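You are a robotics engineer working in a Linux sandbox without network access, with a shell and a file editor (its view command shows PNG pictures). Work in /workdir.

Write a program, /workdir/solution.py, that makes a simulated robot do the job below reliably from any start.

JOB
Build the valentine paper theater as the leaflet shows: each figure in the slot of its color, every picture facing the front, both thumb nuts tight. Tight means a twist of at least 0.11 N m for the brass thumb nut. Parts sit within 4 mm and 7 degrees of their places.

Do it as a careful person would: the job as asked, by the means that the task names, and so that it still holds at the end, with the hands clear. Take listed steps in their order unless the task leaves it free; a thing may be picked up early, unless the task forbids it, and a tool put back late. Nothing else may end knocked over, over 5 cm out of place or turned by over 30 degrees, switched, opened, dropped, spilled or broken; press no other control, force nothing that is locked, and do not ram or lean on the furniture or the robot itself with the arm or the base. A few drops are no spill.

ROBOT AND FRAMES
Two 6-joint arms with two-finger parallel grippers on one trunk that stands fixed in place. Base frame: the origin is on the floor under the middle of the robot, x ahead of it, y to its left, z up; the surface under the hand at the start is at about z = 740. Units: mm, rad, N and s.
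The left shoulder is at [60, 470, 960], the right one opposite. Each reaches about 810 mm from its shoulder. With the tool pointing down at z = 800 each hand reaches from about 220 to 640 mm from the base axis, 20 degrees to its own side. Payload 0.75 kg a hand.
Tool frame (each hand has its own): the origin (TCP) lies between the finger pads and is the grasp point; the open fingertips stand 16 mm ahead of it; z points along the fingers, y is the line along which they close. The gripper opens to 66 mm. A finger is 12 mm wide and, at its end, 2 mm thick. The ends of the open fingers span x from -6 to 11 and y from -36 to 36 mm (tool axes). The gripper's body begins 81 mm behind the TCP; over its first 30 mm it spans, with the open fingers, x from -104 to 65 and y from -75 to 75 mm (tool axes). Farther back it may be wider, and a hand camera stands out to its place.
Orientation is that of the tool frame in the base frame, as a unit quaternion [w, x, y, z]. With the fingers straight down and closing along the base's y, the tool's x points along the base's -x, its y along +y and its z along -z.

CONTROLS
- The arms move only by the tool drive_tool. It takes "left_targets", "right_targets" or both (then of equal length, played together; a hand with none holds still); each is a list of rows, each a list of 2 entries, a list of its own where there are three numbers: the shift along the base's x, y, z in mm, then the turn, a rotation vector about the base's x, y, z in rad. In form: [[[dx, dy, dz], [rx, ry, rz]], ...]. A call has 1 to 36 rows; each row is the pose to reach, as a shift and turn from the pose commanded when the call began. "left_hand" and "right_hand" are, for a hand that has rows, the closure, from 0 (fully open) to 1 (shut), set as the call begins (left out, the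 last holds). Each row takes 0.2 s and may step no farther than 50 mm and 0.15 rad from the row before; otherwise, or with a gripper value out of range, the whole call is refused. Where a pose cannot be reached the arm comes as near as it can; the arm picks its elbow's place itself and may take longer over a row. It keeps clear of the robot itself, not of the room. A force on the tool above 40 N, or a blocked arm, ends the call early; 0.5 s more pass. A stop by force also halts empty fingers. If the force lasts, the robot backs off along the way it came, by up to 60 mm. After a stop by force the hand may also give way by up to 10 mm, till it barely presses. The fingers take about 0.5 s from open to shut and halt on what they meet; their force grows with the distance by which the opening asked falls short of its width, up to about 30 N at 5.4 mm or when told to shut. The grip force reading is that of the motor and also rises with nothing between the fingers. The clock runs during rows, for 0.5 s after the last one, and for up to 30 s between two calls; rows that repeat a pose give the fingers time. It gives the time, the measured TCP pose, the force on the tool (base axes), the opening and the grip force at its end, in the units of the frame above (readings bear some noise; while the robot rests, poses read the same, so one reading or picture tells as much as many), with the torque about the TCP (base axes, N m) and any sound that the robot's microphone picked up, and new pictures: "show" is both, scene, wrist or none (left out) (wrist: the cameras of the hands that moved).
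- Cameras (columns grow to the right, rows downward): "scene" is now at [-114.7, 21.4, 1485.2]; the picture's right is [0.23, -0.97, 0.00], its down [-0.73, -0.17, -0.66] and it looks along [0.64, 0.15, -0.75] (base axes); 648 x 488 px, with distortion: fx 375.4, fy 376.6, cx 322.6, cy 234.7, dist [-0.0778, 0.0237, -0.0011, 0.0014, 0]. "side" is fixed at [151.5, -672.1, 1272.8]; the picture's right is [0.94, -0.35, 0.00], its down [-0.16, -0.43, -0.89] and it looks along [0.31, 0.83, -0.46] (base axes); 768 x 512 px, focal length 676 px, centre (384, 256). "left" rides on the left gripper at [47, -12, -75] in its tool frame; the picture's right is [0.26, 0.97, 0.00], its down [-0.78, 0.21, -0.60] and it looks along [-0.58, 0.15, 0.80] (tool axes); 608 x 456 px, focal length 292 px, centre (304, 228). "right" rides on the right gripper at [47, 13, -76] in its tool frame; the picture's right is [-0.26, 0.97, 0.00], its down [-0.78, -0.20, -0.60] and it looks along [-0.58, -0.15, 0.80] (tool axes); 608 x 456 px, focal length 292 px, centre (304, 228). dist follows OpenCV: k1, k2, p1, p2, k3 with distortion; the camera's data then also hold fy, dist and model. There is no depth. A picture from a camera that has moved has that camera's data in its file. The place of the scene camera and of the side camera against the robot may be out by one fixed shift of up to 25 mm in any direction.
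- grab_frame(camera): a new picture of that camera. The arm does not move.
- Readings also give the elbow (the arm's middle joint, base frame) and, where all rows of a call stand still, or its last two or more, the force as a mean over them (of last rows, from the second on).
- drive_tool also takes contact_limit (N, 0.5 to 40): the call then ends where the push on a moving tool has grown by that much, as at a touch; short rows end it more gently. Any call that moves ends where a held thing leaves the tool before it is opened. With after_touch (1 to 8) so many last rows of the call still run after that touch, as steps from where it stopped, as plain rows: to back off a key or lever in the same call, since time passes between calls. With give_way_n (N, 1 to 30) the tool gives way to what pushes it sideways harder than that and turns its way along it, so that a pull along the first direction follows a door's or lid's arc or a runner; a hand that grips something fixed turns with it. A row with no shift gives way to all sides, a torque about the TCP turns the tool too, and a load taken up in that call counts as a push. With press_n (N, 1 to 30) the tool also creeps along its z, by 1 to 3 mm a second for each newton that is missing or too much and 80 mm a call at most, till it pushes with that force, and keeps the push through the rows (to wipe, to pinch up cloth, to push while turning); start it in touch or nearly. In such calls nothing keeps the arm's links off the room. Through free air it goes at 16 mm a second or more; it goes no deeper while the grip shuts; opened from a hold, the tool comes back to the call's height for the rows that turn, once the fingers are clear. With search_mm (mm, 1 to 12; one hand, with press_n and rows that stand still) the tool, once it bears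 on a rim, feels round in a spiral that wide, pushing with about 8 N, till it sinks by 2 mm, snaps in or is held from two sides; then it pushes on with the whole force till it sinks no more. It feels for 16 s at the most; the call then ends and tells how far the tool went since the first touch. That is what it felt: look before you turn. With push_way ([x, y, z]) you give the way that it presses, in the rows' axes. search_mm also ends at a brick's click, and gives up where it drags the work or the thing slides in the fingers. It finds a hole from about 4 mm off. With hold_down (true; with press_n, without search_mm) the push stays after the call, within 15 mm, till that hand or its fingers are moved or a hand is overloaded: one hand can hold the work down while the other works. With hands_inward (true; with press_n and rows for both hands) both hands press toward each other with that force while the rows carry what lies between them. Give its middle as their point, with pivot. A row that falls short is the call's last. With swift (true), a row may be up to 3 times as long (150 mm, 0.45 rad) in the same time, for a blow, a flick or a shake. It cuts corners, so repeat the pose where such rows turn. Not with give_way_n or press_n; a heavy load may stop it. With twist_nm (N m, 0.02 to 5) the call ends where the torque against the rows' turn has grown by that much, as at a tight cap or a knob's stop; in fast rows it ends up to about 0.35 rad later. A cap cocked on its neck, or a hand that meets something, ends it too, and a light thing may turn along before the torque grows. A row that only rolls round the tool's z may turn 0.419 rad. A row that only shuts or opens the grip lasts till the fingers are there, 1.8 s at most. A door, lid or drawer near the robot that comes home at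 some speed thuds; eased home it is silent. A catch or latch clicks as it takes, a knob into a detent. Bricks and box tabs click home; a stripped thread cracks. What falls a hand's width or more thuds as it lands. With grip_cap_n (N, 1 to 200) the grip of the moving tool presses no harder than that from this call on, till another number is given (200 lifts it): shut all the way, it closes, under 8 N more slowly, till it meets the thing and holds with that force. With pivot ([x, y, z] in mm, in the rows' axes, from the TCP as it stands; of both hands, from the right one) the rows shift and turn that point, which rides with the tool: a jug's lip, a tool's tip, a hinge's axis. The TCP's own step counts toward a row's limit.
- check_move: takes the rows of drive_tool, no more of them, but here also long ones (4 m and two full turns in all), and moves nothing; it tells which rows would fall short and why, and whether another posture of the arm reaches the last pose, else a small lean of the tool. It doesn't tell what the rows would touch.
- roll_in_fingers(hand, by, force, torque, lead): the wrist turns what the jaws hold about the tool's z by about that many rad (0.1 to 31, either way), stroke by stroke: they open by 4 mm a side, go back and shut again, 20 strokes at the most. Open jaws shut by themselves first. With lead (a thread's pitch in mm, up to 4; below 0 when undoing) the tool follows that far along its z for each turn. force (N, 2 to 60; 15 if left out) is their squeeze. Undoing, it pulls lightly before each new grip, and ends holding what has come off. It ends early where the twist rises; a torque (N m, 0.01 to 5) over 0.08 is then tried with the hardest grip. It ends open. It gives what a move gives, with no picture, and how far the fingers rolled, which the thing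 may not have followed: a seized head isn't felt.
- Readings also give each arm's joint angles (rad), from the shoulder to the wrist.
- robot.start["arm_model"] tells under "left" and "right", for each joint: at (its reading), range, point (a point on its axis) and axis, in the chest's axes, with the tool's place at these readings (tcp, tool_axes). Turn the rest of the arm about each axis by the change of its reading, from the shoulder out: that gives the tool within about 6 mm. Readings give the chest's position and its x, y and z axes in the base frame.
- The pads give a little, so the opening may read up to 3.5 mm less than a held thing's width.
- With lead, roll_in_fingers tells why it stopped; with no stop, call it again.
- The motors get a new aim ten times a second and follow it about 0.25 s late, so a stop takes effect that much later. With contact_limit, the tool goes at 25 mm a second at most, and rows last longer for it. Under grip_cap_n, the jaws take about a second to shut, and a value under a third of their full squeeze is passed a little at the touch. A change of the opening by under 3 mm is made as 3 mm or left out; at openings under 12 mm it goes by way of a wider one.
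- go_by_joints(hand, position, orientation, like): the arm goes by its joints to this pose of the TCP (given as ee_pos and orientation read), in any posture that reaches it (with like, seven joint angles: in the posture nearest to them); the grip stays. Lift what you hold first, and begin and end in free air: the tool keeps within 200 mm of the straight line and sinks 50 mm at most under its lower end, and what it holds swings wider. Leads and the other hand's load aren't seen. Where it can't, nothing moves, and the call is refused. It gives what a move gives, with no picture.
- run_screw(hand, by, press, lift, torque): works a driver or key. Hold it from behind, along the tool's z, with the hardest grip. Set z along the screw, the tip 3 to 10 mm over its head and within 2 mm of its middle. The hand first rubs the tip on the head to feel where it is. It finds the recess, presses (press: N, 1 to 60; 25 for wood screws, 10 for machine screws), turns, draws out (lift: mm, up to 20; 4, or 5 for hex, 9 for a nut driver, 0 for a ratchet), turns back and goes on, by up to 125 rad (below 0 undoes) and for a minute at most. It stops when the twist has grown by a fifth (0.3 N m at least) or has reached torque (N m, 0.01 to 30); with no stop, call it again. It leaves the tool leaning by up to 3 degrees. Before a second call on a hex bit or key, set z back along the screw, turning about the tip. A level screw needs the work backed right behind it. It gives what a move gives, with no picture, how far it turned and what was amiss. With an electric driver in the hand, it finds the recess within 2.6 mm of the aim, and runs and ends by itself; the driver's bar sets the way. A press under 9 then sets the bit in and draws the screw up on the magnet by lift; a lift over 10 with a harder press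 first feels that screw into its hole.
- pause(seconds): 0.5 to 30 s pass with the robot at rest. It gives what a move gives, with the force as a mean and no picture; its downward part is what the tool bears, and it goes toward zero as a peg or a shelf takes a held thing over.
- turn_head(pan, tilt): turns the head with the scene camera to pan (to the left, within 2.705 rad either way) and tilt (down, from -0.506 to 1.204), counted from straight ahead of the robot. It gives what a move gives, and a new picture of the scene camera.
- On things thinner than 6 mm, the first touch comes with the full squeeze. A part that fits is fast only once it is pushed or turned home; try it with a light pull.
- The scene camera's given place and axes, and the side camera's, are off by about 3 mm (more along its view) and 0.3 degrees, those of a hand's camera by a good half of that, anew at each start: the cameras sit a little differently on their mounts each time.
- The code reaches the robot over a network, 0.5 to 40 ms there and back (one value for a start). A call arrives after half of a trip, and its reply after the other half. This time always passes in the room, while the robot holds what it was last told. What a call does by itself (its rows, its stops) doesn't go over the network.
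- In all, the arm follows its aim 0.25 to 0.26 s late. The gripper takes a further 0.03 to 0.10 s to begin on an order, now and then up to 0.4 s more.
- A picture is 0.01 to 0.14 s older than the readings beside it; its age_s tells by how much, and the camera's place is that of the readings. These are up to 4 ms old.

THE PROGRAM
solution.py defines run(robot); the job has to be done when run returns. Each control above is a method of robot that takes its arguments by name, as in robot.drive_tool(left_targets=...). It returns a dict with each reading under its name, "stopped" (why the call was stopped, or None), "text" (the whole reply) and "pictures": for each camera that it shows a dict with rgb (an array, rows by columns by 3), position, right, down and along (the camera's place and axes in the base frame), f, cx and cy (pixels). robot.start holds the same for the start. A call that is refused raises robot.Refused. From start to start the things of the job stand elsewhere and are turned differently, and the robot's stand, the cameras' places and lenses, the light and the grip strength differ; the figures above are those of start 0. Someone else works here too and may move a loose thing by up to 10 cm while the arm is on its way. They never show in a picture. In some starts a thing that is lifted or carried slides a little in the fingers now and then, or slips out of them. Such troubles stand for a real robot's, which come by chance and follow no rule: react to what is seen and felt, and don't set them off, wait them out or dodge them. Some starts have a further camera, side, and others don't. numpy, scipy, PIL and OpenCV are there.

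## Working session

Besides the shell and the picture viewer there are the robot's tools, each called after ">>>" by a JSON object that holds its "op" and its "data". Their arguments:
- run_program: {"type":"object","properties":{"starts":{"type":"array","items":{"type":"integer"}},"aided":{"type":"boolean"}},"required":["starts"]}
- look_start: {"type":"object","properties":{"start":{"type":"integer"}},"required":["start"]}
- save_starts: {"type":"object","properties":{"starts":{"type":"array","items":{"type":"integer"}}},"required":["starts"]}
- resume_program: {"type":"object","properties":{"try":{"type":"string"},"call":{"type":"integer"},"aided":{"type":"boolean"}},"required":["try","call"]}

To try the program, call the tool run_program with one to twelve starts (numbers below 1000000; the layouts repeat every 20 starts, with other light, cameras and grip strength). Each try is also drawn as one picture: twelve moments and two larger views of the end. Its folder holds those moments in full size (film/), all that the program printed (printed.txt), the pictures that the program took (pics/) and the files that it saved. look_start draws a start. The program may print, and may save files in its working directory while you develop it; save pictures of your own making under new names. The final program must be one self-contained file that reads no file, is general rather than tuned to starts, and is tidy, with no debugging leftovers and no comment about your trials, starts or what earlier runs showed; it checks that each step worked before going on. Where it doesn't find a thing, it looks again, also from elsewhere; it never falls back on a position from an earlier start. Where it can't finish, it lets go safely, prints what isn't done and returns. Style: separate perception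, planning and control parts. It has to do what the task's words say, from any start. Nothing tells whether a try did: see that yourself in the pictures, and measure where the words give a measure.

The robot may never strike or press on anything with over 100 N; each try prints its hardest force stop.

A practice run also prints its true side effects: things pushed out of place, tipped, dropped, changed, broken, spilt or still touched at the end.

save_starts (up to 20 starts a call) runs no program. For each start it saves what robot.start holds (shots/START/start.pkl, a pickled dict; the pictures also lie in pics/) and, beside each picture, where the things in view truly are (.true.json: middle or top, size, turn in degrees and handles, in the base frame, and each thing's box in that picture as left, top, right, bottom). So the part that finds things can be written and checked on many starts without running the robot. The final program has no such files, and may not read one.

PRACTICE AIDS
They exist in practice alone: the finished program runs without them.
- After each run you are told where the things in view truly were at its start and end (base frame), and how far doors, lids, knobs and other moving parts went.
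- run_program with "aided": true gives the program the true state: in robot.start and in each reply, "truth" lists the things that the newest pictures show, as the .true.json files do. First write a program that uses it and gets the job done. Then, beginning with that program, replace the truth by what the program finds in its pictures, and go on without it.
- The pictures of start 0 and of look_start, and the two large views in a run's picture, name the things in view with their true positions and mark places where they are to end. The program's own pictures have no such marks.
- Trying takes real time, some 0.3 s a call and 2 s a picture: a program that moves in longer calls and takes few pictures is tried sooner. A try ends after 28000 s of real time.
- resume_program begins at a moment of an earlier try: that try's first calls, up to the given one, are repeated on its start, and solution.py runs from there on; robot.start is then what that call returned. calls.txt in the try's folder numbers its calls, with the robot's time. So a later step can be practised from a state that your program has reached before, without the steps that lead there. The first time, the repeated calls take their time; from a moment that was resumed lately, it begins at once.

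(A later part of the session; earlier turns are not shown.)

```bash
cd /workdir; cat src/l_run.py; cat src/j_hand.py
```

```text
# ============================================================================
# The job from start to end
# ============================================================================

class Crew:
    TRIES = 7

    def __init__(self, robot):
        self.robot, self.world = robot, World(robot.start)
        self.hands = {arm: Hand(robot, self.world, name) for name, arm in self.world.arms.items()}
        self.planner, self.handling, self.done, self.nuts_upset = Planner(self.world), None, [], False

    def head_view(self):
        return View(self.robot.grab_frame(camera="scene")["pictures"]["scene"], self.world.head)

    def look_from_head(self, *doubts):
        return self.world.see(self.head_view(), *doubts)

    def park(self):
        upper, lower = sorted(self.hands.values(), key=lambda hand: -hand.aim[2, 3])
        with suppress(NoWay):
            upper.park()
        lower.park()
        upper.park()

    def find_board(self):
        """Seek the board in the first picture, and then with the head turned other ways."""
        picture = self.robot.start["pictures"]["scene"]
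        for pan, tilt in ((0, 0.9), (0.3, 0.8), (-0.3, 0.8), (0, 0.7), (None, None)):
            merit = agreement(self.world.find_board(picture))
            say('board', merit, six(self.world.trunk.pose))  # dev
            if merit > 0.4:
                return
            if pan is not None:
                picture = self.robot.turn_head(pan=pan, tilt=tilt)["pictures"]["scene"]
        raise Trouble("the board is not to be seen")

    def survey(self):
        """Find the board, and learn from a few looks at it how each arm truly stands."""
        self.find_board()
        for arm, hand in self.hands.items():
            self.world.calibrate_camera(arm, View(self.robot.start["pictures"][arm.name], arm.camera))
            hand.synchronise()
        for arm, hand in self.hands.items():
            self.hands[self.world.other(arm)].park()
            for tool in (pose((-110, arm.side * 170, 1000), from_front(20)),
                         pose((-60, arm.side * 150, 960), from_front(30)),
                         pose((-50, arm.side * 110, 950), from_side(arm.side, 40))):
                hand.travel(within_reach(arm, tool))
                seen = hand.look()
                say('calibrate', agreement(seen), arm.state[3:9] * 1e3)  # dev
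        self.look_round()

    def views(self):
        """Views of the whole board: from the head with both hands out of the way, then from each free hand."""
        self.park()
        yield self.head_view()
        for arm, hand in self.hands.items():
            if not self.world.held_by(arm):
                hand.order_opening(66)
                for x, y in ((-170, 110), (-120, 260)):
                    hand.travel(within_reach(arm, pose((x, arm.side * y, 1010), from_front(-5))))
                    yield hand.picture()
                hand.park()

    def loose_parts(self):
        return [job.part for job in self.planner.jobs if job.turns > 1 and job.part.parent is None]

    def look_round(self):
        """Find the stage and the parts that lie loose anew."""
        world, loose = self.world, self.loose_parts()
        world.unplaced.update(loose)
        for view in self.views():
            stage_found = world.find_stage(view)
            for part in loose:
                if part in world.unplaced:
                    world.find_loose(view, part)
            if stage_found and not world.unplaced.intersection(loose):
                break
        nuts = [part for part in loose if part.name.endswith("nut")]
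        found = sorted((nut.pose for nut in nuts if nut not in world.unplaced), key=lambda place: -place[1, 3])
        world.unplaced.update(nuts)
        for nut, place in zip(nuts[-1:] if len(found) == 1 and found[0][1, 3] < 0 else nuts, found):
            nut.put(None, place, (2, 2, 0), 0)
            world.unplaced.remove(nut)
        self.planner.forget()

    def glance(self):
        """Check from the head that nothing loose has been moved."""
        seen = self.look_from_head()
        things = [thing for thing in [self.world.stage] + self.loose_parts() if thing in seen]
        say('glance', *[np.round(seen[thing], 2) for thing in things])  # dev
        if any(seen[thing][0] > 8 and seen[thing][1] < 0.25 for thing in things):
            self.look_round()

    def regroup(self):
        """After a step that did not work: draw the hands back and find things anew."""
        self.nuts_upset = self.nuts_upset or self.handling and self.handling.job.thread
        for arm, hand in self.hands.items():
            part = self.world.held_by(arm)
            if part and self.handling.holds():
                continue
            if part:
                self.handling.note_loss()
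            if arm.pose[2, 3] < 940:
                hand.open_to(min(66, arm.opening + 8))
                hand.back_off()
        self.world.trunk.loosen((4, 4, 0), (0, 0, 0.4), pose())
        self.look_round()

    def park_roof(self):
        job, stage = self.planner.roof, self.world.stage.pose
        grip = cheapest(job.grips, lambda one: (one.cost, self.planner.pick(job, one, stage)[0],
                                                stretch_cost(spare_reach(one.arm, Planner.ROOF_REST @ one.tool))))[1]
        if grip is None:
            raise Trouble("no hand can move the roof out of the way")
        self.handling = Handling(self, job, grip)
        self.handling.take(*self.planner.pick(job, grip, stage)[1])
        self.handling.put_down(Planner.ROOF_REST)
        self.planner.forget()

    def look_for_fallen(self, job):
        """Look down, from close by, on where the part is thought to be. Tells whether it was found."""
        part, target = job.part, middle_of(job.part)
        hand = self.hands[self.world.arms["left" if target[1] > 0 else "right"]]
        other = self.world.other(hand.arm)
        self.hands[other].park()
        busy = arm_points(other, other.pose, 66)
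        hand.watch(np.r_[target[:2], BOARD_TOP + 15], EZ, busy, busy)
        self.world.lose(part)
        self.world.find_fallen(hand.picture(), part, job.stand)
        return part not in self.world.unplaced

    def seek_fallen(self, job):
        """Seek the part where it was let go, and then all over the board."""
        if self.look_for_fallen(job):
            return
        for view in self.views():
            self.world.find_fallen(view, job.part, job.stand)
            if job.part not in self.world.unplaced and self.look_for_fallen(job):
                return
        raise Trouble("the %s is not to be seen" % job.part.name)

    def drag(self, part, arm, tool, shift):
        """Press the fingertips on a part and draw it over the mat."""
        hand, over = self.hands[arm], shifted(tool, EZ * 20)
        self.hands[self.world.other(arm)].park()
        hand.order_opening(10)
        hand.travel(over)
        hand.look()
        hand.settle(over, 1.5)
        pressing = shifted(hand.aim, EZ * (BOARD_TOP - 21 - middle_of(part)[2]))
        hand.glide(shifted(hand.aim, -EZ * 23), shifted(pressing, 1.15 * shift), pace=4)
        say('  dragged', shift, (arm.pose - tool)[:3, 3], arm.force)  # dev
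        hand.glide(shifted(arm.pose, EZ * 30), pace=6)
        part.put(None, shifted(part.pose, shift), 0, 0)

    def rescue(self, job):
        """Find the bush or a nut if it has fallen, and lay it so that it can be taken to its place."""
        for _ in range(8):
            if job.part in self.world.unplaced:
                self.seek_fallen(job)
                self.planner.forget()
            plan = NutRescue(self.planner, job) if job.thread else job.lies() and BushRescue(self.planner, job)
            say('RESCUE', middle_of(job.part), 'top', job.part.pose[:3, 2], 'back', job.part.pose[2, 0])  # dev
            if not plan or plan.is_done():
                return
            move = plan.next_move()
            say('MOVE', move and (move[0].arm.name, 'lean', np.arcsin(move[0].tool[2, 2]) / DEG, move[1][:3, 3], move[1][:3, 2]))  # dev
            if move:
                self.handling = Handling(self, job, move[0])
                self.handling.take(move[2])
                self.handling.put_down(move[1])
            elif distance(self.world.stage.pose, pose(STAGE_HOME)) > 30:
                self.put_stage_back(pose(STAGE_HOME), job)
            else:
                self.drag(job.part, *plan.drag())
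            self.world.lose(job.part)

    def make_way(self, job):
        for _ in range(8):
            pull = self.planner.better_place(job)
            if self.planner.roof_is_in_the_way(job):
                say('PARK ROOF')  # dev
                self.park_roof()
            elif pull:
                say('PULL', pull[0].arm.name, six(pull[0].tool), *[six(p)[[0, 1, 5]] for p in pull[1]])  # dev
                Pulling(self, pull[0]).run(pull[1])
            else:
                break

    def take_up(self, job):
        """Get the stage to where this job can be done, and the part into a hand."""
        if self.handling and self.handling.part.parent is self.handling.arm:
            self.handling.put_down(self.handling.origin)
        self.glance()
        if job.thread and self.nuts_upset and job.part.parent is None:
            self.world.lose(job.part)
        if job.may_lie or job.thread and job.part in self.world.unplaced:
            self.rescue(job)
        if job.part in self.world.unplaced:
            raise Trouble("the %s is not to be seen" % job.part.name)
        self.make_way(job)
        grip = self.planner.choose(job, self.world.stage.pose)[1]
        if grip is None:
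            raise Trouble("no hand can bring the %s to its place" % job.part.name)
        say('JOB', job.part.name, grip.arm.name, self.planner.choose(job, self.world.stage.pose)[0], 'tilt', np.arccos(-grip.tool[2, 2]) / DEG, 'sweep', grip.sweep / DEG, 'drop', self.planner.fit(job, grip)[1], 'skew', self.planner.pick(job, grip, self.world.stage.pose)[1][1])  # dev
        self.handling = Handling(self, job, grip)
        if not (job.thread and job.part.parent is job.base):
            self.handling.take(*self.planner.pick(job, grip, self.world.stage.pose)[1])

    def inspect(self, job):
        """Look with each hand at a part on the stage. One that does not show there counts as lost."""
        part, looks = job.part, []
        target = apply(part.pose, (0, 0, part.shape.boxes[:, 1, 2].max() - 5))
        for arm, hand in self.hands.items():
            other = self.world.other(arm)
            busy = arm_points(other, other.pose, 66)
            hand.watch(target, EX, busy, busy)
            looks.append(hand.look(Doubt(self.world.stage, (4, 4, 0), (0, 0, 3)), job.doubt()))
            hand.park()
        say('inspect', six(inverse(job.seat_pose()) @ part.pose), *[np.round(s[part], 2) for s in looks])  # dev
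        if not shows(part, looks, 0.2):
            self.world.lose(part)
            raise Trouble("the %s is not on the stage" % part.name)

    def do(self, job):
        if job.part.parent is job.base:
            self.inspect(job)
            if job.sits() and not job.thread:
                return self.done.append(job)
        if not (self.handling and self.handling.can_go_on(job)):
            self.take_up(job)
        handling = self.handling
        if job.part.parent is handling.arm:
            handling.bring()
            handling.insert()
        if job.thread:
            Screwing(handling).run()
        handling.let_go()
        self.done.append(job)

    def put_stage_back(self, home, job=None):
        for tolerance in (10, 30, 30):
            pull = distance(self.world.stage.pose, home) > tolerance and self.planner.first_pull(job, [home])
            if pull:
                Pulling(self, pull[0]).run(pull[1])

    def persist(self, action, *details):
        """Try an action, and after each trouble regroup and try it again."""
        for attempt in range(self.TRIES):
            try:
                if attempt:
                    self.regroup()
                return action(*details)
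            except (Trouble, self.robot.Refused, np.linalg.LinAlgError) as trouble:
                print("Trouble:", trouble)
                say('TROUBLE', trouble)  # dev
        raise Trouble("gave up")

    def finish(self):
        """Leave the hands empty and clear."""
        if self.handling and self.handling.part.parent is self.handling.arm:
            self.handling.put_down(self.handling.origin)
        self.park()


def run(robot):
    crew = Crew(robot)
    try:
        crew.persist(crew.survey)
        home = crew.world.stage.pose
        for job in crew.planner.jobs:
            crew.persist(crew.do, job)
        crew.persist(crew.put_stage_back, home)
    except Trouble as trouble:
        print("Trouble:", trouble)
    try:
        crew.persist(crew.finish)
    except Trouble:
        print("The hands could not be drawn clear.")
    missing = [job.part.name for job in crew.planner.jobs if job not in crew.done]
    print("Not done: " + ", ".join(missing) if missing else "The theater is built.")
# ============================================================================
# Control: moving one soft arm to true poses
# ============================================================================

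class Lag:
    """How far each joint rests from its command: a bias, a sag under weight, and friction against its last way."""

    def __init__(self):
        self.terms = np.array([[1, 1.5, 0, 0, 0, 0], [0, 2.5, 3.3, 13, 5, 0],
                               [3.5, 2.5, 3, 2.3, 1.6, 3.3], [0, 1.4, 1.7, 0, 0, 0]]).T * 1e-3
        spread = np.array([[1, 2, 2, 1, 1, 1], [0, 0.7, 1, 6, 6, 0],
                           [2, 2, 2, 1.5, 1.5, 2], [0, 0.7, 0.8, 2, 2, 0]]).T * 1e-3
        self.covariance = spread[:, :, None] ** 2 * np.eye(4)

    @staticmethod
    def factors(weight, way):
        return np.c_[np.ones(6), weight, -way, -way * np.abs(weight)]

    def of(self, weight, way):
        return (self.terms * self.factors(weight, way)).sum(1)

    def learn(self, weight, way, seen, moved):
        factors = self.factors(weight, way)
        self.covariance[:, 0, 0] += 0.0003 ** 2
        along = np.einsum("jab,jb->ja", self.covariance, factors)
        gain = along / ((along * factors).sum(1) + 0.002 ** 2)[:, None] * moved[:, None]
        self.terms += gain * np.clip(seen - self.of(weight, way), -0.01, 0.01)[:, None]
        self.covariance -= gain[:, :, None] * along[:, None, :]


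def eased(count):
    """The parts of a move at which its rows end: even steps, and shorter ones at the end."""
    return np.r_[np.arange(1, count), count - 0.35, count - 0.1, count] / count


class Hand:
    ROW_SHIFT, ROW_TURN, ROWS = 48.0, 0.145, 36

    def __init__(self, robot, world, name):
        self.robot, self.world, self.name, self.arm = robot, world, name, world.arms[name]
        self.lag, self.way, self.grip_order = Lag(), np.zeros(6), {}
        self.aimed = self.arm.joints.copy()
        self.command = self.command_for(self.aimed, self.way)

    @property
    def aim(self):
        return self.arm.pose_at(self.aimed)

    def command_for(self, joints, way):
        return chain(self.arm.side, joints - self.lag.of(weight_on(self.arm.side, joints), way))[0]

    def take_in(self, reply):
        for arm in self.world.arms.values():
            arm.read(reply)
        return reply

    def synchronise(self):
        """Go to the present place by an absolute command, so that the robot's command is known exactly."""
        self.aimed, self.way = self.arm.joints.copy(), np.zeros(6)
        self.command = self.command_for(self.aimed, self.way)
        x, y, z, w = Rotation.from_matrix(self.command[:3, :3]).as_quat()
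        try:
            self.take_in(self.robot.go_by_joints(hand=self.name, position=self.command[:3, 3].tolist(),
                                                 orientation=[w, x, y, z], like=np.insert(self.aimed, 2, 0).tolist()))
        except self.robot.Refused:
            self.command = self.arm.reading

    def send(self, commands):
        """Play commanded poses as rows, in as many calls as they need."""
        rows, last = [], self.command
        options, self.grip_order = self.grip_order, {}
        for command in commands:
            shift, angle = apart(last, command)
            count = int(max(shift / self.ROW_SHIFT, angle / self.ROW_TURN)) + 1
            rows += [between(last, command, (k + 1) / count) for k in range(count)]
            last = command
        for part in np.array_split(np.array(rows), (len(rows) - 1) // self.ROWS + 1):
            options[self.name + "_targets"] = [[(row[:3, 3] - self.command[:3, 3]).tolist(),
                                                turn_vector(row @ inverse(self.command)).tolist()] for row in part]
            reply = self.take_in(self.robot.drive_tool(**options))
            self.command = part[-1]
            if reply["stopped"] or "out of reach" in reply["text"]:
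                say('STOP', self.name, reply["stopped"], reply["text"][:300])  # dev
                self.world.arm_gap += 20 * ("other arm" in reply["text"])
                self.synchronise()
                raise Trouble("the %s arm stopped: %s" % (self.name, reply["stopped"] or "out of reach"))

    def follow(self, path, free):
        """Drive through joint angles, given as they should read."""
        commands, before = [], self.arm.joints
        for joints in path:
            self.way = np.clip(self.way + (joints - self.aimed) / 0.0005, -1, 1)
            self.aimed = joints
            commands.append(self.command_for(joints, self.way))
        self.send(commands)
        if free:
            self.lag.learn(self.arm.weight, self.way, self.arm.joints - joints_for(self.arm.side, self.command),
                           (self.arm.joints - before) * self.way > 0.002)

    def swing(self, tool):
        """Go to a pose with all joints turning evenly."""
        start, end = self.aimed, self.arm.joints_to_reach(tool)
        count = int(max(np.abs(end - start) * (600, 600, 450, 300, 300, 300)) / 40) + 1
        self.follow([start + (end - start) * part for part in eased(count)], True)

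    def glide(self, *tools, pace=20.0, free=False, wait=0):
        """Go through poses along straight lines, by so many mm a row, after so many rows at rest."""
        path = [self.aimed] * wait
        for start, end in zip((self.aim,) + tools, tools):
            shift, angle = apart(start, end)
            count = int(max(shift, angle * 250) / pace) + 1
            parts = eased(count) if end is tools[-1] else np.arange(1, count + 1) / count
            path += [self.arm.joints_to_reach(between(start, end, part)) for part in parts]
        self.follow(path, free)

    def travel(self, tool):
        """Go to a pose over whatever is in between."""
        if distance(self.aim, tool, 200) < 8:
            return self.glide(tool)
        over_start, over_goal = route(self.world, self.arm, self.aim, tool)
        if apart(self.aim, over_start)[0] > 1:
            self.glide(over_start, free=True)
        self.swing(over_goal)
        if apart(over_goal, tool)[0] > 1:
            self.glide(tool, free=True)

    def park(self):
        rest = self.world.trunk.pose @ pose((250, self.arm.side * 340, 1050), DOWN)
        if apart(self.aim, rest)[0] > 15:
            self.travel(rest)

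    def watch(self, target, normal, busy, screen):
        """Go to the best place to look at a target from, if there is one."""
        for tool in islice(viewpoints(self.world, self.arm, target, normal, busy, screen), 6):
            say('  lookout', (tool @ self.arm.camera.state)[:3, 3] - target)  # dev
            self.order_opening(66)
            with suppress(NoWay):
                return self.travel(tool)

    def settle(self, tool, tolerance=1.0, tries=3):
        """Shift the aim by what is still missing."""
        for _ in range(tries):
            missing = tool[:3, 3] - self.arm.pose[:3, 3]
            if np.linalg.norm(missing) < tolerance:
                break
            self.glide(shifted(self.aim, 0.7 * missing))

    def run_up(self, tool, way):
        """The pose from which each joint turns this way to get to the tool, and so rests as it did the last time."""
        return self.arm.pose_at(self.arm.joints_to_reach(tool) - 0.008 * np.sign(way))

    def back_off(self):
        self.glide(self.aim @ pose(-EZ * APPROACH), pace=8)

    def order_opening(self, width):
        """The fingers go to this width as the next move begins."""
        self.grip_order = {self.name + "_hand": float(np.clip(1 - width / 66, 0, 1))}

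    def open_to(self, width):
        self.order_opening(width)
        self.send([self.command] * 3)

    def picture(self):
        return View(self.robot.grab_frame(camera=self.name)["pictures"][self.name], self.arm.camera)

    def look(self, *doubts):
        return self.world.see(self.picture(), *doubts)
```

```bash
cd /workdir; cat src/k_skills.py
```

```text
# ============================================================================
# Control: taking a part, setting it in, screwing a nut down, pulling the stage
# ============================================================================

class SlotSearch:
    """Where a slot is likeliest to be against where it is seen, given the spots at which a part did not go in."""

    def __init__(self):
        self.spots = np.stack(np.meshgrid(*[np.arange(-3, 3.1, 0.15)] * 2, indexing="ij"), -1)
        self.weight = np.exp(-(self.spots ** 2).sum(-1) / 1.5) + 0.03

    def missed_at(self, spot):
        self.weight *= 1 - 0.75 * np.exp(-((self.spots - spot) ** 2).sum(-1) / 0.9)

    def best(self):
        return self.spots.reshape(-1, 2)[np.argmax(cv2.GaussianBlur(self.weight, (0, 0), 4))]


def shows(body, looks, least=0.25):
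    """Whether one of these looks found the body where it is believed to be. Shiny things match more by chance."""
    return max(agreement({body: seen[body]}) for seen in looks) > max(least, 0.34 * body.shape.shiny)


class Handling:
    """One part on its way from where it lies to its seat."""

    PRESS = 4.5

    def __init__(self, crew, job, grip):
        self.world, self.planner = crew.world, crew.planner
        self.job, self.grip, self.part, self.arm = job, grip, job.part, grip.arm
        self.hand, self.watcher = crew.hands[grip.arm], crew.hands[crew.world.other(grip.arm)]
        self.offset, self.origin, self.taken_at, self.width = np.zeros(3), job.part.pose, grip.arm.pose, job.shut

    @property
    def pads(self):
        return self.arm.pose @ pose(PAD)

    def take(self, like=0.0, skew=0):
        """Grip the part, in one of its like turns and so many degrees askew, and lift it clear."""
        part, hand, job = self.part, self.hand, self.job
        part.rename(pose(rotation=turn(EZ * like)))
        local = askew(self.grip.tool, skew)
        doubt = Doubt(part, (5, 5, 2), (4, 4, 5)) if job.turns > 1 else Doubt(part, (1, 3, 3) if job.lies() else 1, 3)
        over_ground = pose(EZ * 4 * self.grip.lying)
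        self.watcher.park()
        hand.order_opening(job.open)
        hand.travel(part.pose @ local @ pose(-EZ * APPROACH))
        for gap in (APPROACH / 2, 0):
            seen = hand.look(doubt)
            say('  approach', part.name, np.round(seen[part], 2), agreement(seen))  # dev
            if not shows(part, [seen], 0.35 if job.turns > 1 else 0.2):
                if job.may_lie:
                    self.world.lose(part)
                raise Trouble("the %s is not where it was seen" % part.name)
            hand.glide(over_ground @ part.pose @ local @ pose(-EZ * gap), pace=8, free=gap > 0)
        hand.settle(over_ground @ part.pose @ local)
        if self.grip.lying:
            hand.glide(shifted(hand.aim, -EZ * 4.5), pace=2)
        hand.open_to(0)
        say('  closed', self.arm.opening, six(inverse(local) @ inverse(part.pose) @ self.arm.pose), self.arm.force)  # dev
        if not self.holds(slack=16 * abs(skew) * DEG):
            hand.open_to(job.open)
            raise Trouble("the fingers did not get the " + part.name)
        self.origin, self.taken_at = part.pose, self.arm.pose
        self.lie_in_pads()
        for rise in (25, 12, 12):
            if self.arm.pose[2, 3] < self.taken_at[2, 3] + 18:
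                hand.glide(shifted(hand.aim, EZ * rise), pace=6)
                say('  lifted', (self.arm.pose - self.taken_at)[:3, 3], self.arm.opening, self.arm.force)  # dev
        self.check_hold()

    def holds(self, slack=0.0):
        tolerance = 1 + self.width / 12
        return -tolerance < self.arm.opening - self.width < tolerance + slack

    def can_go_on(self, job):
        """Whether the part is in the fingers as this job needs it. A nut may have tilted unseen, and is taken anew."""
        return (self.part.parent is self.arm and self.width == job.shut and not job.thread
                and any(self.grip is one for one in job.grips))

    def check_hold(self):
        if self.job.may_lie and 0.65 * self.width < self.arm.opening < self.width - 1.5:
            self.width = self.arm.opening
            self.world.find_rolled(self.hand.picture(), self.part, np.arccos(self.width / self.job.shut))
            raise Trouble("the %s has turned in the fingers" % self.part.name)
        if not self.holds():
            raise Trouble("the %s left the fingers" % self.part.name)

    def note_loss(self):
        """The part has left the fingers. Right over its seat or stand it may have dropped in, as a look will tell."""
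        job, part = self.job, self.part
        if np.linalg.norm(self.error()[:2]) < 4:
            part.put(job.base, job.seat_on_base @ pose(EZ * job.thread), *job.play)
        elif job.turns == 1 and not job.may_lie and np.linalg.norm((self.arm.pose - self.taken_at)[:2, 3]) < 15:
            part.put(None, self.origin, 0.5, 1.5)
        else:
            self.world.lose(part)

    def lie_in_pads(self):
        """The pads turn the part into their plane; in that plane it stays where they met it."""
        planned = inverse(self.grip.tool @ pose(PAD))
        off = as_six(inverse(self.pads) @ self.part.pose @ inverse(planned)) * (1, 0, 1, 0, 1, 0)
        self.part.put(self.arm, pose(PAD) @ step(off) @ planned, 0, 0)
        self.part.loosen((0.7, 0.15, 0.7), (0.4, 0.4 if self.grip.sweep else 1.2, 0.4), self.pads)

    def tool_for(self, height, aside=(0, 0)):
        """The aim that puts the part this high over its seat."""
        return self.job.seat_pose() @ pose(np.r_[aside, height] + self.offset) @ inverse(self.part.state)

    def error(self):
        return (inverse(self.job.seat_pose()) @ self.part.pose)[:3, 3]

    def theater_in(self, seen):
        return agreement({body: seen[body] for body in seen if body.rides_on(self.world.stage)})

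    def measure(self, unrest=1.0):
        """Look at the held part and the theater with both hands' cameras."""
        self.check_hold()
        stage, tilt = self.world.stage, 0 if self.grip.sweep else 1
        self.part.loosen(unrest * np.array((0.25, 0.05, 0.25)), unrest * tilt * np.array((0.1, 0.7, 0.1)), self.pads)
        stage.loosen((0.4, 0.4, 0), (0, 0, 0.3))
        turning = 6 if self.job.may_lie else 6 * tilt * EY
        doubts = Doubt(stage, (4, 4, 0), (0, 0, 3)), Doubt(self.part, (3, 0, 3), turning, self.pads)
        views = [hand.picture() for hand in (self.watcher, self.hand)]
        looks = [self.world.see(view, *doubts) for view in views]
        if agreement({view: seen[self.part] for view, seen in zip(views, looks)}) < 0.66:
            self.world.find_slid(views, doubts[1])
        theater = [self.theater_in(seen) for seen in looks]
        say('  measure', six(inverse(self.job.seat_pose()) @ self.part.pose), 'grip', six(self.part.state @ self.grip.tool), 'F', self.arm.force, *[np.round(s[self.part], 2) for s in looks], *theater)  # dev
        if max(theater) < 0.3:
            raise Trouble("the stage is not where it was seen")

    def bring(self):
        """Carry the part over its seat, and set the other hand to watch."""
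        job, world = self.job, self.world
        self.offset = np.zeros(3)
        self.hand.travel(self.tool_for(job.depth + HOVER))
        self.check_hold()
        seated = self.tool_for(0)
        tools = [shifted(seated, EZ * height) for height in (0, job.depth / 2, job.depth + HOVER)]
        tools.append(seated @ pose(-EZ * APPROACH))
        busy = np.concatenate([arm_points(self.arm, tool, job.loose) for tool in tools])
        screen = arm_points(self.arm, self.tool_for(job.depth + 3), job.shut)
        mouth = apply(job.seat_pose(), (0, 0, job.depth + 4))
        self.watcher.watch(mouth, world.stage.pose[:3, :3] @ job.facing, busy, screen)
        self.measure(2)

    def lower(self, goal, aim, aside):
        """Lower the part to this height over its seat, unless something holds it up."""
        while self.error()[2] > goal and self.error()[2] - aim < self.PRESS and aim > goal - self.PRESS:
            inside = self.job.depth - self.error()[2]
            aim -= np.clip(min(inside, aim - goal + 2), 2.5, 25)
            self.hand.glide(self.tool_for(aim, aside), pace=4)
            if inside > 15:
                self.offset[:2] -= 0.5 * (self.error()[:2] - aside)
            say('     lower', aim, self.error(), self.arm.force)  # dev
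        return aim

    def way_up(self, aside, way_down):
        """The poses through which the part is lifted and brought over its slot again."""
        over, hand = self.tool_for(self.job.depth + 5, aside), self.hand
        return shifted(hand.aim, EZ * (self.job.depth + 9 - self.error()[2])), hand.run_up(over, way_down), over

    def is_stuck(self):
        """Whether the theater comes along when the part is lifted. Then it is in its slot, and is lowered again."""
        low, before = self.hand.aim, self.theater_in(self.watcher.look())
        self.hand.glide(shifted(low, EZ * 22), pace=4)
        after = self.theater_in(self.watcher.look())
        say('    stuck?', before, after)  # dev
        if after < before / 2:
            self.hand.glide(low, pace=4)
        return after < before / 2

    def insert(self):
        """Dip the part at its slot until it goes in, and push it home."""
        job, hand, search = self.job, self.hand, SlotSearch()
        hand.glide(self.tool_for(job.depth + 5), pace=4, free=True)
        self.measure()
        self.offset -= 0.6 * (self.error() - EZ * (job.depth + 5))
        for attempt in range(10 if job.thread else 18):
            aside, aim = search.best(), job.depth - 3.5
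            if attempt:
                hand.glide(*self.way_up(aside, way_down), self.tool_for(aim, aside), pace=3)
            else:
                hand.glide(self.tool_for(aim, aside), pace=3)
                way_down = hand.way
            say('    peck', aside, self.error() - EZ * job.depth, self.arm.force)  # dev
            if self.error()[2] < job.depth - 0.8 or attempt % 3 == 0:
                aim = self.lower(job.depth - 2.5, aim, aside)
            if self.error()[2] < job.depth - 2.5:
                goal = max(job.thread, self.planner.fit(job, self.grip)[1]) + 0.3
                self.lower(goal, aim, aside)
                self.measure()
                if self.error()[2] < goal + (2.5 if job.thread else 4.5):
                    return
                say('    NOT HOME')  # dev
            elif attempt % 2 == 0 or job.drop:
                self.measure()
            search.missed_at(self.error()[:2])
            self.offset[:2] -= 0.5 * (self.error()[:2] - aside)
        if not self.is_stuck():
            raise Trouble("the %s does not go in" % self.part.name)

    def let_go(self):
        """Open the fingers, draw them back, and check that the part sits."""
        job, hand, part = self.job, self.hand, self.part
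        pressed = self.arm.pose[2, 3] - hand.aim[2, 3] + self.offset[2]
        if pressed > 2:
            hand.glide(shifted(hand.aim, EZ * min(pressed - 1, self.PRESS)))
        hand.open_to(job.loose)
        part.put(job.base, job.seat_on_base, *job.play)
        self.world.stage.loosen((0.7, 0.7, 0), (0, 0, 0.5))
        hand.back_off()
        doubts = Doubt(self.world.stage, (4, 4, 0), (0, 0, 3)), job.doubt()
        looks = [one.look(*doubts) for one in (self.watcher, hand)]
        say('  left', six(inverse(job.seat_pose()) @ part.pose), *[np.round(s[part], 2) for s in looks], 'stage', six(self.world.stage.pose))  # dev
        if not (job.sits() and shows(part, looks)):
            raise Trouble("the %s does not sit at its place" % part.name)

    def put_down(self, place):
        """Set the part down off the stage."""
        hand, over = self.hand, shifted(place, EZ * 20)
        self.watcher.park()
        hand.travel(over @ inverse(self.part.state))
        self.check_hold()
        hand.look()
        hand.glide(shifted(over, -EZ * 6) @ inverse(self.part.state), pace=4)
        hand.settle(shifted(over, -EZ * 6) @ inverse(self.part.state), 0.8)
        hand.glide(shifted(hand.aim, -EZ * 15.5), pace=4)
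        hand.open_to(self.job.open)
        self.part.put(None, place, (2, 2, 0.3), (0.3, 0.3, 2))
        hand.back_off()
        hand.look(Doubt(self.part, (5, 5, 2), 4))
        say('  put down', six(self.part.pose))  # dev


class Screwing:
    """Turns a nut down its stud, stroke by stroke, until the twist of two strokes on end shows that it is tight."""

    PITCH, SEATING, TIGHT, MOST_TURNS = 1.0, 0.08, 0.2, 12

    def __init__(self, handling):
        self.world, self.job, self.grip, self.hand = handling.world, handling.job, handling.grip, handling.hand
        self.arm, self.nut, self.watcher = self.hand.arm, handling.part, handling.watcher
        self.angle, self.turns, self.running = 0.0, 0.0, [0.07]
        self.height = self.job.thread if self.nut.parent is self.arm else handling.error()[2]

    def tool_at(self, angle):
        return self.job.seat_pose() @ pose(EZ * 1.5, turn(EZ * angle)) @ self.grip.tool

    def stroke(self, near_seat):
        """Grip and turn clockwise to the sweep's end, in short strides near the seat. Tells whether it got tight."""
        hand, start, end = self.hand, self.angle, -self.grip.sweep
        held, axis, firm = hand.aim, self.job.seat_pose()[:3, 3], 0
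        free_turn = (self.height - 0.5) / self.PITCH * 2 * np.pi
        trace = []  # dev
        hand.order_opening(0)
        while self.angle > end + DEG and firm < 2:
            stride = 7 * DEG if near_seat else max(18 * DEG, free_turn - (start - self.angle))
            stride = min(stride, self.angle - end)
            angles = np.linspace(self.angle, self.angle - stride, int(stride / (33 * DEG)) + 2)[1:]
            press = 3 if near_seat else 1
            tools = [shifted(turned(held, EZ * (angle - start), axis), -EZ * press) for angle in angles]
            hand.glide(*tools, pace=35, wait=2 * (self.angle == start))
            self.angle -= stride
            if abs(self.arm.opening - self.job.shut) > 3:
                raise Trouble("the fingers did not get the " + self.nut.name)
            twist = self.arm.twist / self.arm.pose[2, 2]
            extra = twist - np.median(self.running[-20:])
            trace.append((twist, *(inverse(held) @ turned(self.arm.pose, EZ * (start - self.angle), axis) @ pose(PAD))[:3, 3] - PAD))  # dev
            firm = firm + 1 if extra > self.TIGHT else 0
            near_seat = near_seat or extra > self.SEATING and free_turn < 2 * np.pi
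            if extra < self.SEATING:
                self.running.append(twist)
        self.turns += (start - self.angle) / (2 * np.pi)
        self.height = max(0.0, self.height - self.PITCH * (start - self.angle) / (2 * np.pi))
        say('    stroke', self.turns, 'height', self.height, np.array(trace)[:, 0], 'off', np.abs(np.array(trace)[:, 1:]).max(0).round(1), self.arm.opening, self.arm.force)  # dev
        return firm > 0

    def release(self, twisted):
        """A hard twist may have turned the theater about the stud."""
        self.leave_on_stud()
        self.world.stage.loosen((1, 1, 0), (0, 0, 5 if twisted else 0.7), self.job.seat_pose())
        if twisted:
            self.hand.open_to(self.job.loose)
            self.look()
        else:
            self.hand.order_opening(self.job.loose)

    def leave_on_stud(self):
        self.nut.put(self.job.base, self.job.seat_on_base @ pose(EZ * self.height), (0.2, 0.2, 0.7), 0)

    def look(self):
        seen = self.hand.look(Doubt(self.world.stage, (6, 6, 0), (0, 0, 10), self.job.seat_pose()))
        height = (inverse(self.job.seat_pose()) @ self.nut.pose)[2, 3]
        say('    nut', height, np.round(seen[self.nut], 2), agreement(seen), 'stage', six(self.world.stage.pose))  # dev
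        if not shows(self.nut, [seen]):
            raise Trouble("the %s is not on its stud" % self.nut.name)
        self.height = min(self.height, height + 0.2)

    def sweep_back(self, looking):
        hand, sweep = self.hand, self.grip.sweep
        count = int((sweep + 4 * DEG - self.angle) / (33 * DEG)) + 2
        tools = [self.tool_at(angle) for angle in np.linspace(self.angle, sweep + 4 * DEG, count)[1:]]
        hand.glide(*tools, *[self.tool_at(sweep)] * (not looking), pace=35, wait=2)
        if looking:
            self.look()
            hand.glide(self.tool_at(sweep), pace=10, free=True)
        hand.settle(self.tool_at(sweep), 1.5, 2)
        say('     back', (hand.aim - self.tool_at(sweep))[:3, 3], (self.arm.pose - self.tool_at(sweep))[:3, 3], (self.arm.joints - hand.aimed) * 1e3, hand.way)  # dev
        self.angle = sweep

    def come_back(self):
        """Bring the open hand round a nut that is on its stud already."""
        self.hand.order_opening(self.job.open)
        self.hand.travel(self.tool_at(0) @ pose(-EZ * APPROACH))
        self.look()
        self.hand.glide(self.tool_at(0), pace=8)
        self.hand.settle(self.tool_at(0))

    def run(self):
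        self.watcher.park()
        if self.nut.parent is self.arm:
            self.leave_on_stud()
        else:
            self.come_back()
        tight, looked_at = False, -1.0
        while self.turns < self.MOST_TURNS:
            before, tight = tight, self.stroke(near_seat=tight)
            self.release(tight)
            if tight and before:
                return
            looking = self.turns > looked_at + 0.7
            looked_at = self.turns if looking else looked_at
            self.sweep_back(looking)
        raise Trouble("the %s does not get tight" % self.nut.name)


class Pulling:
    """Takes the stage by its rim or a wall and slides it over the mat."""

    LEG = 32.0

    def __init__(self, crew, grip):
        self.crew, self.world, self.stage, self.grip = crew, crew.world, crew.world.stage, grip
        self.hand, by_rim = crew.hands[grip.arm], grip.tool[2, 3] < 15
        self.doubt, self.width = Doubt(self.stage, (5, 5, 0), (0, 0, 5)), 16 if by_rim else 21
        self.away = pose(EZ * APPROACH) @ grip.tool if by_rim else grip.tool @ pose(-EZ * APPROACH)

    def on_stage(self, tool):
        return inverse(self.stage.pose) @ tool

    def take_hold(self):
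        hand, stage, near = self.hand, self.stage, between(self.grip.tool, self.away, 0.3)
        self.crew.hands[self.world.other(hand.arm)].park()
        hand.order_opening(self.width)
        hand.travel(stage.pose @ self.away)
        if not shows(stage, [hand.look(self.doubt)]):
            raise Trouble("the stage is not where it was seen")
        for _ in range(4):
            hand.glide(stage.pose @ near, pace=6)
            hand.look(self.doubt)
            hand.settle(stage.pose @ near, 0.8)
            hand.glide(shifted(hand.aim, (stage.pose @ self.grip.tool - hand.arm.pose)[:3, 3]), pace=4)
            say('  at handle', six(inverse(stage.pose @ self.grip.tool) @ hand.arm.pose), hand.arm.force)  # dev
            if apart(self.on_stage(hand.arm.pose), self.grip.tool)[0] < 3:
                break
        hand.open_to(0)
        say('  gripped', hand.arm.opening)  # dev
        return abs(hand.arm.opening - 11) < 2.5

    def leg(self, goal):
        """Pull toward a pose near by, with the aim as far ahead as it has had to be so far, and see where that led."""
        hand, stage = self.hand, self.stage
        held, aim = self.on_stage(hand.arm.pose), self.on_stage(hand.aim)
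        hand.glide(*[place @ aim for place in along([stage.pose, goal])[1:]], pace=7)
        self.world.slide_stage(hand.arm.pose @ inverse(held), hand.arm.pose[:3, 3])
        hand.look(self.doubt)
        say('  pulled', six(inverse(goal) @ stage.pose), 'lead', (hand.aim - hand.arm.pose)[:3, 3], 'slip', six(inverse(self.grip.tool) @ self.on_stage(hand.arm.pose)), hand.arm.force, hand.arm.opening)  # dev

    def strained(self):
        """Whether the stage hangs on something, or is working its way out of the fingers."""
        hand = self.hand
        slip, twist = apart(self.on_stage(hand.arm.pose), self.grip.tool)
        return np.linalg.norm((hand.aim - hand.arm.pose)[:2, 3]) > 16 or slip > 8 or twist > 13 * DEG

    def run(self, way):
        hand, stage = self.hand, self.stage
        gripped = self.take_hold()
        goals = along([stage.pose] + way, self.LEG)[1:] + way[-1:] * 2
        while gripped and goals and not self.strained():
            goal = goals.pop(0)
            off = distance(stage.pose, goal)
            if off > 6:
                self.leg(between(stage.pose, goal, min(0.9, 1.3 * self.LEG / off)))
        hand.glide(pose(EZ * (hand.aim[2, 3] - hand.arm.pose[2, 3])) @ hand.arm.pose)
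        hand.open_to(self.width + 4 * (self.width > 16))
        stage.loosen((1, 1, 0), (0, 0, 1))
        hand.glide(stage.pose @ self.away, pace=6)
        hand.look(self.doubt)
        self.crew.look_from_head(self.doubt)
        say('  stage at', six(stage.pose), 'trunk', six(self.world.trunk.pose))  # dev
        if not gripped:
            raise Trouble("the fingers did not get the stage")
```

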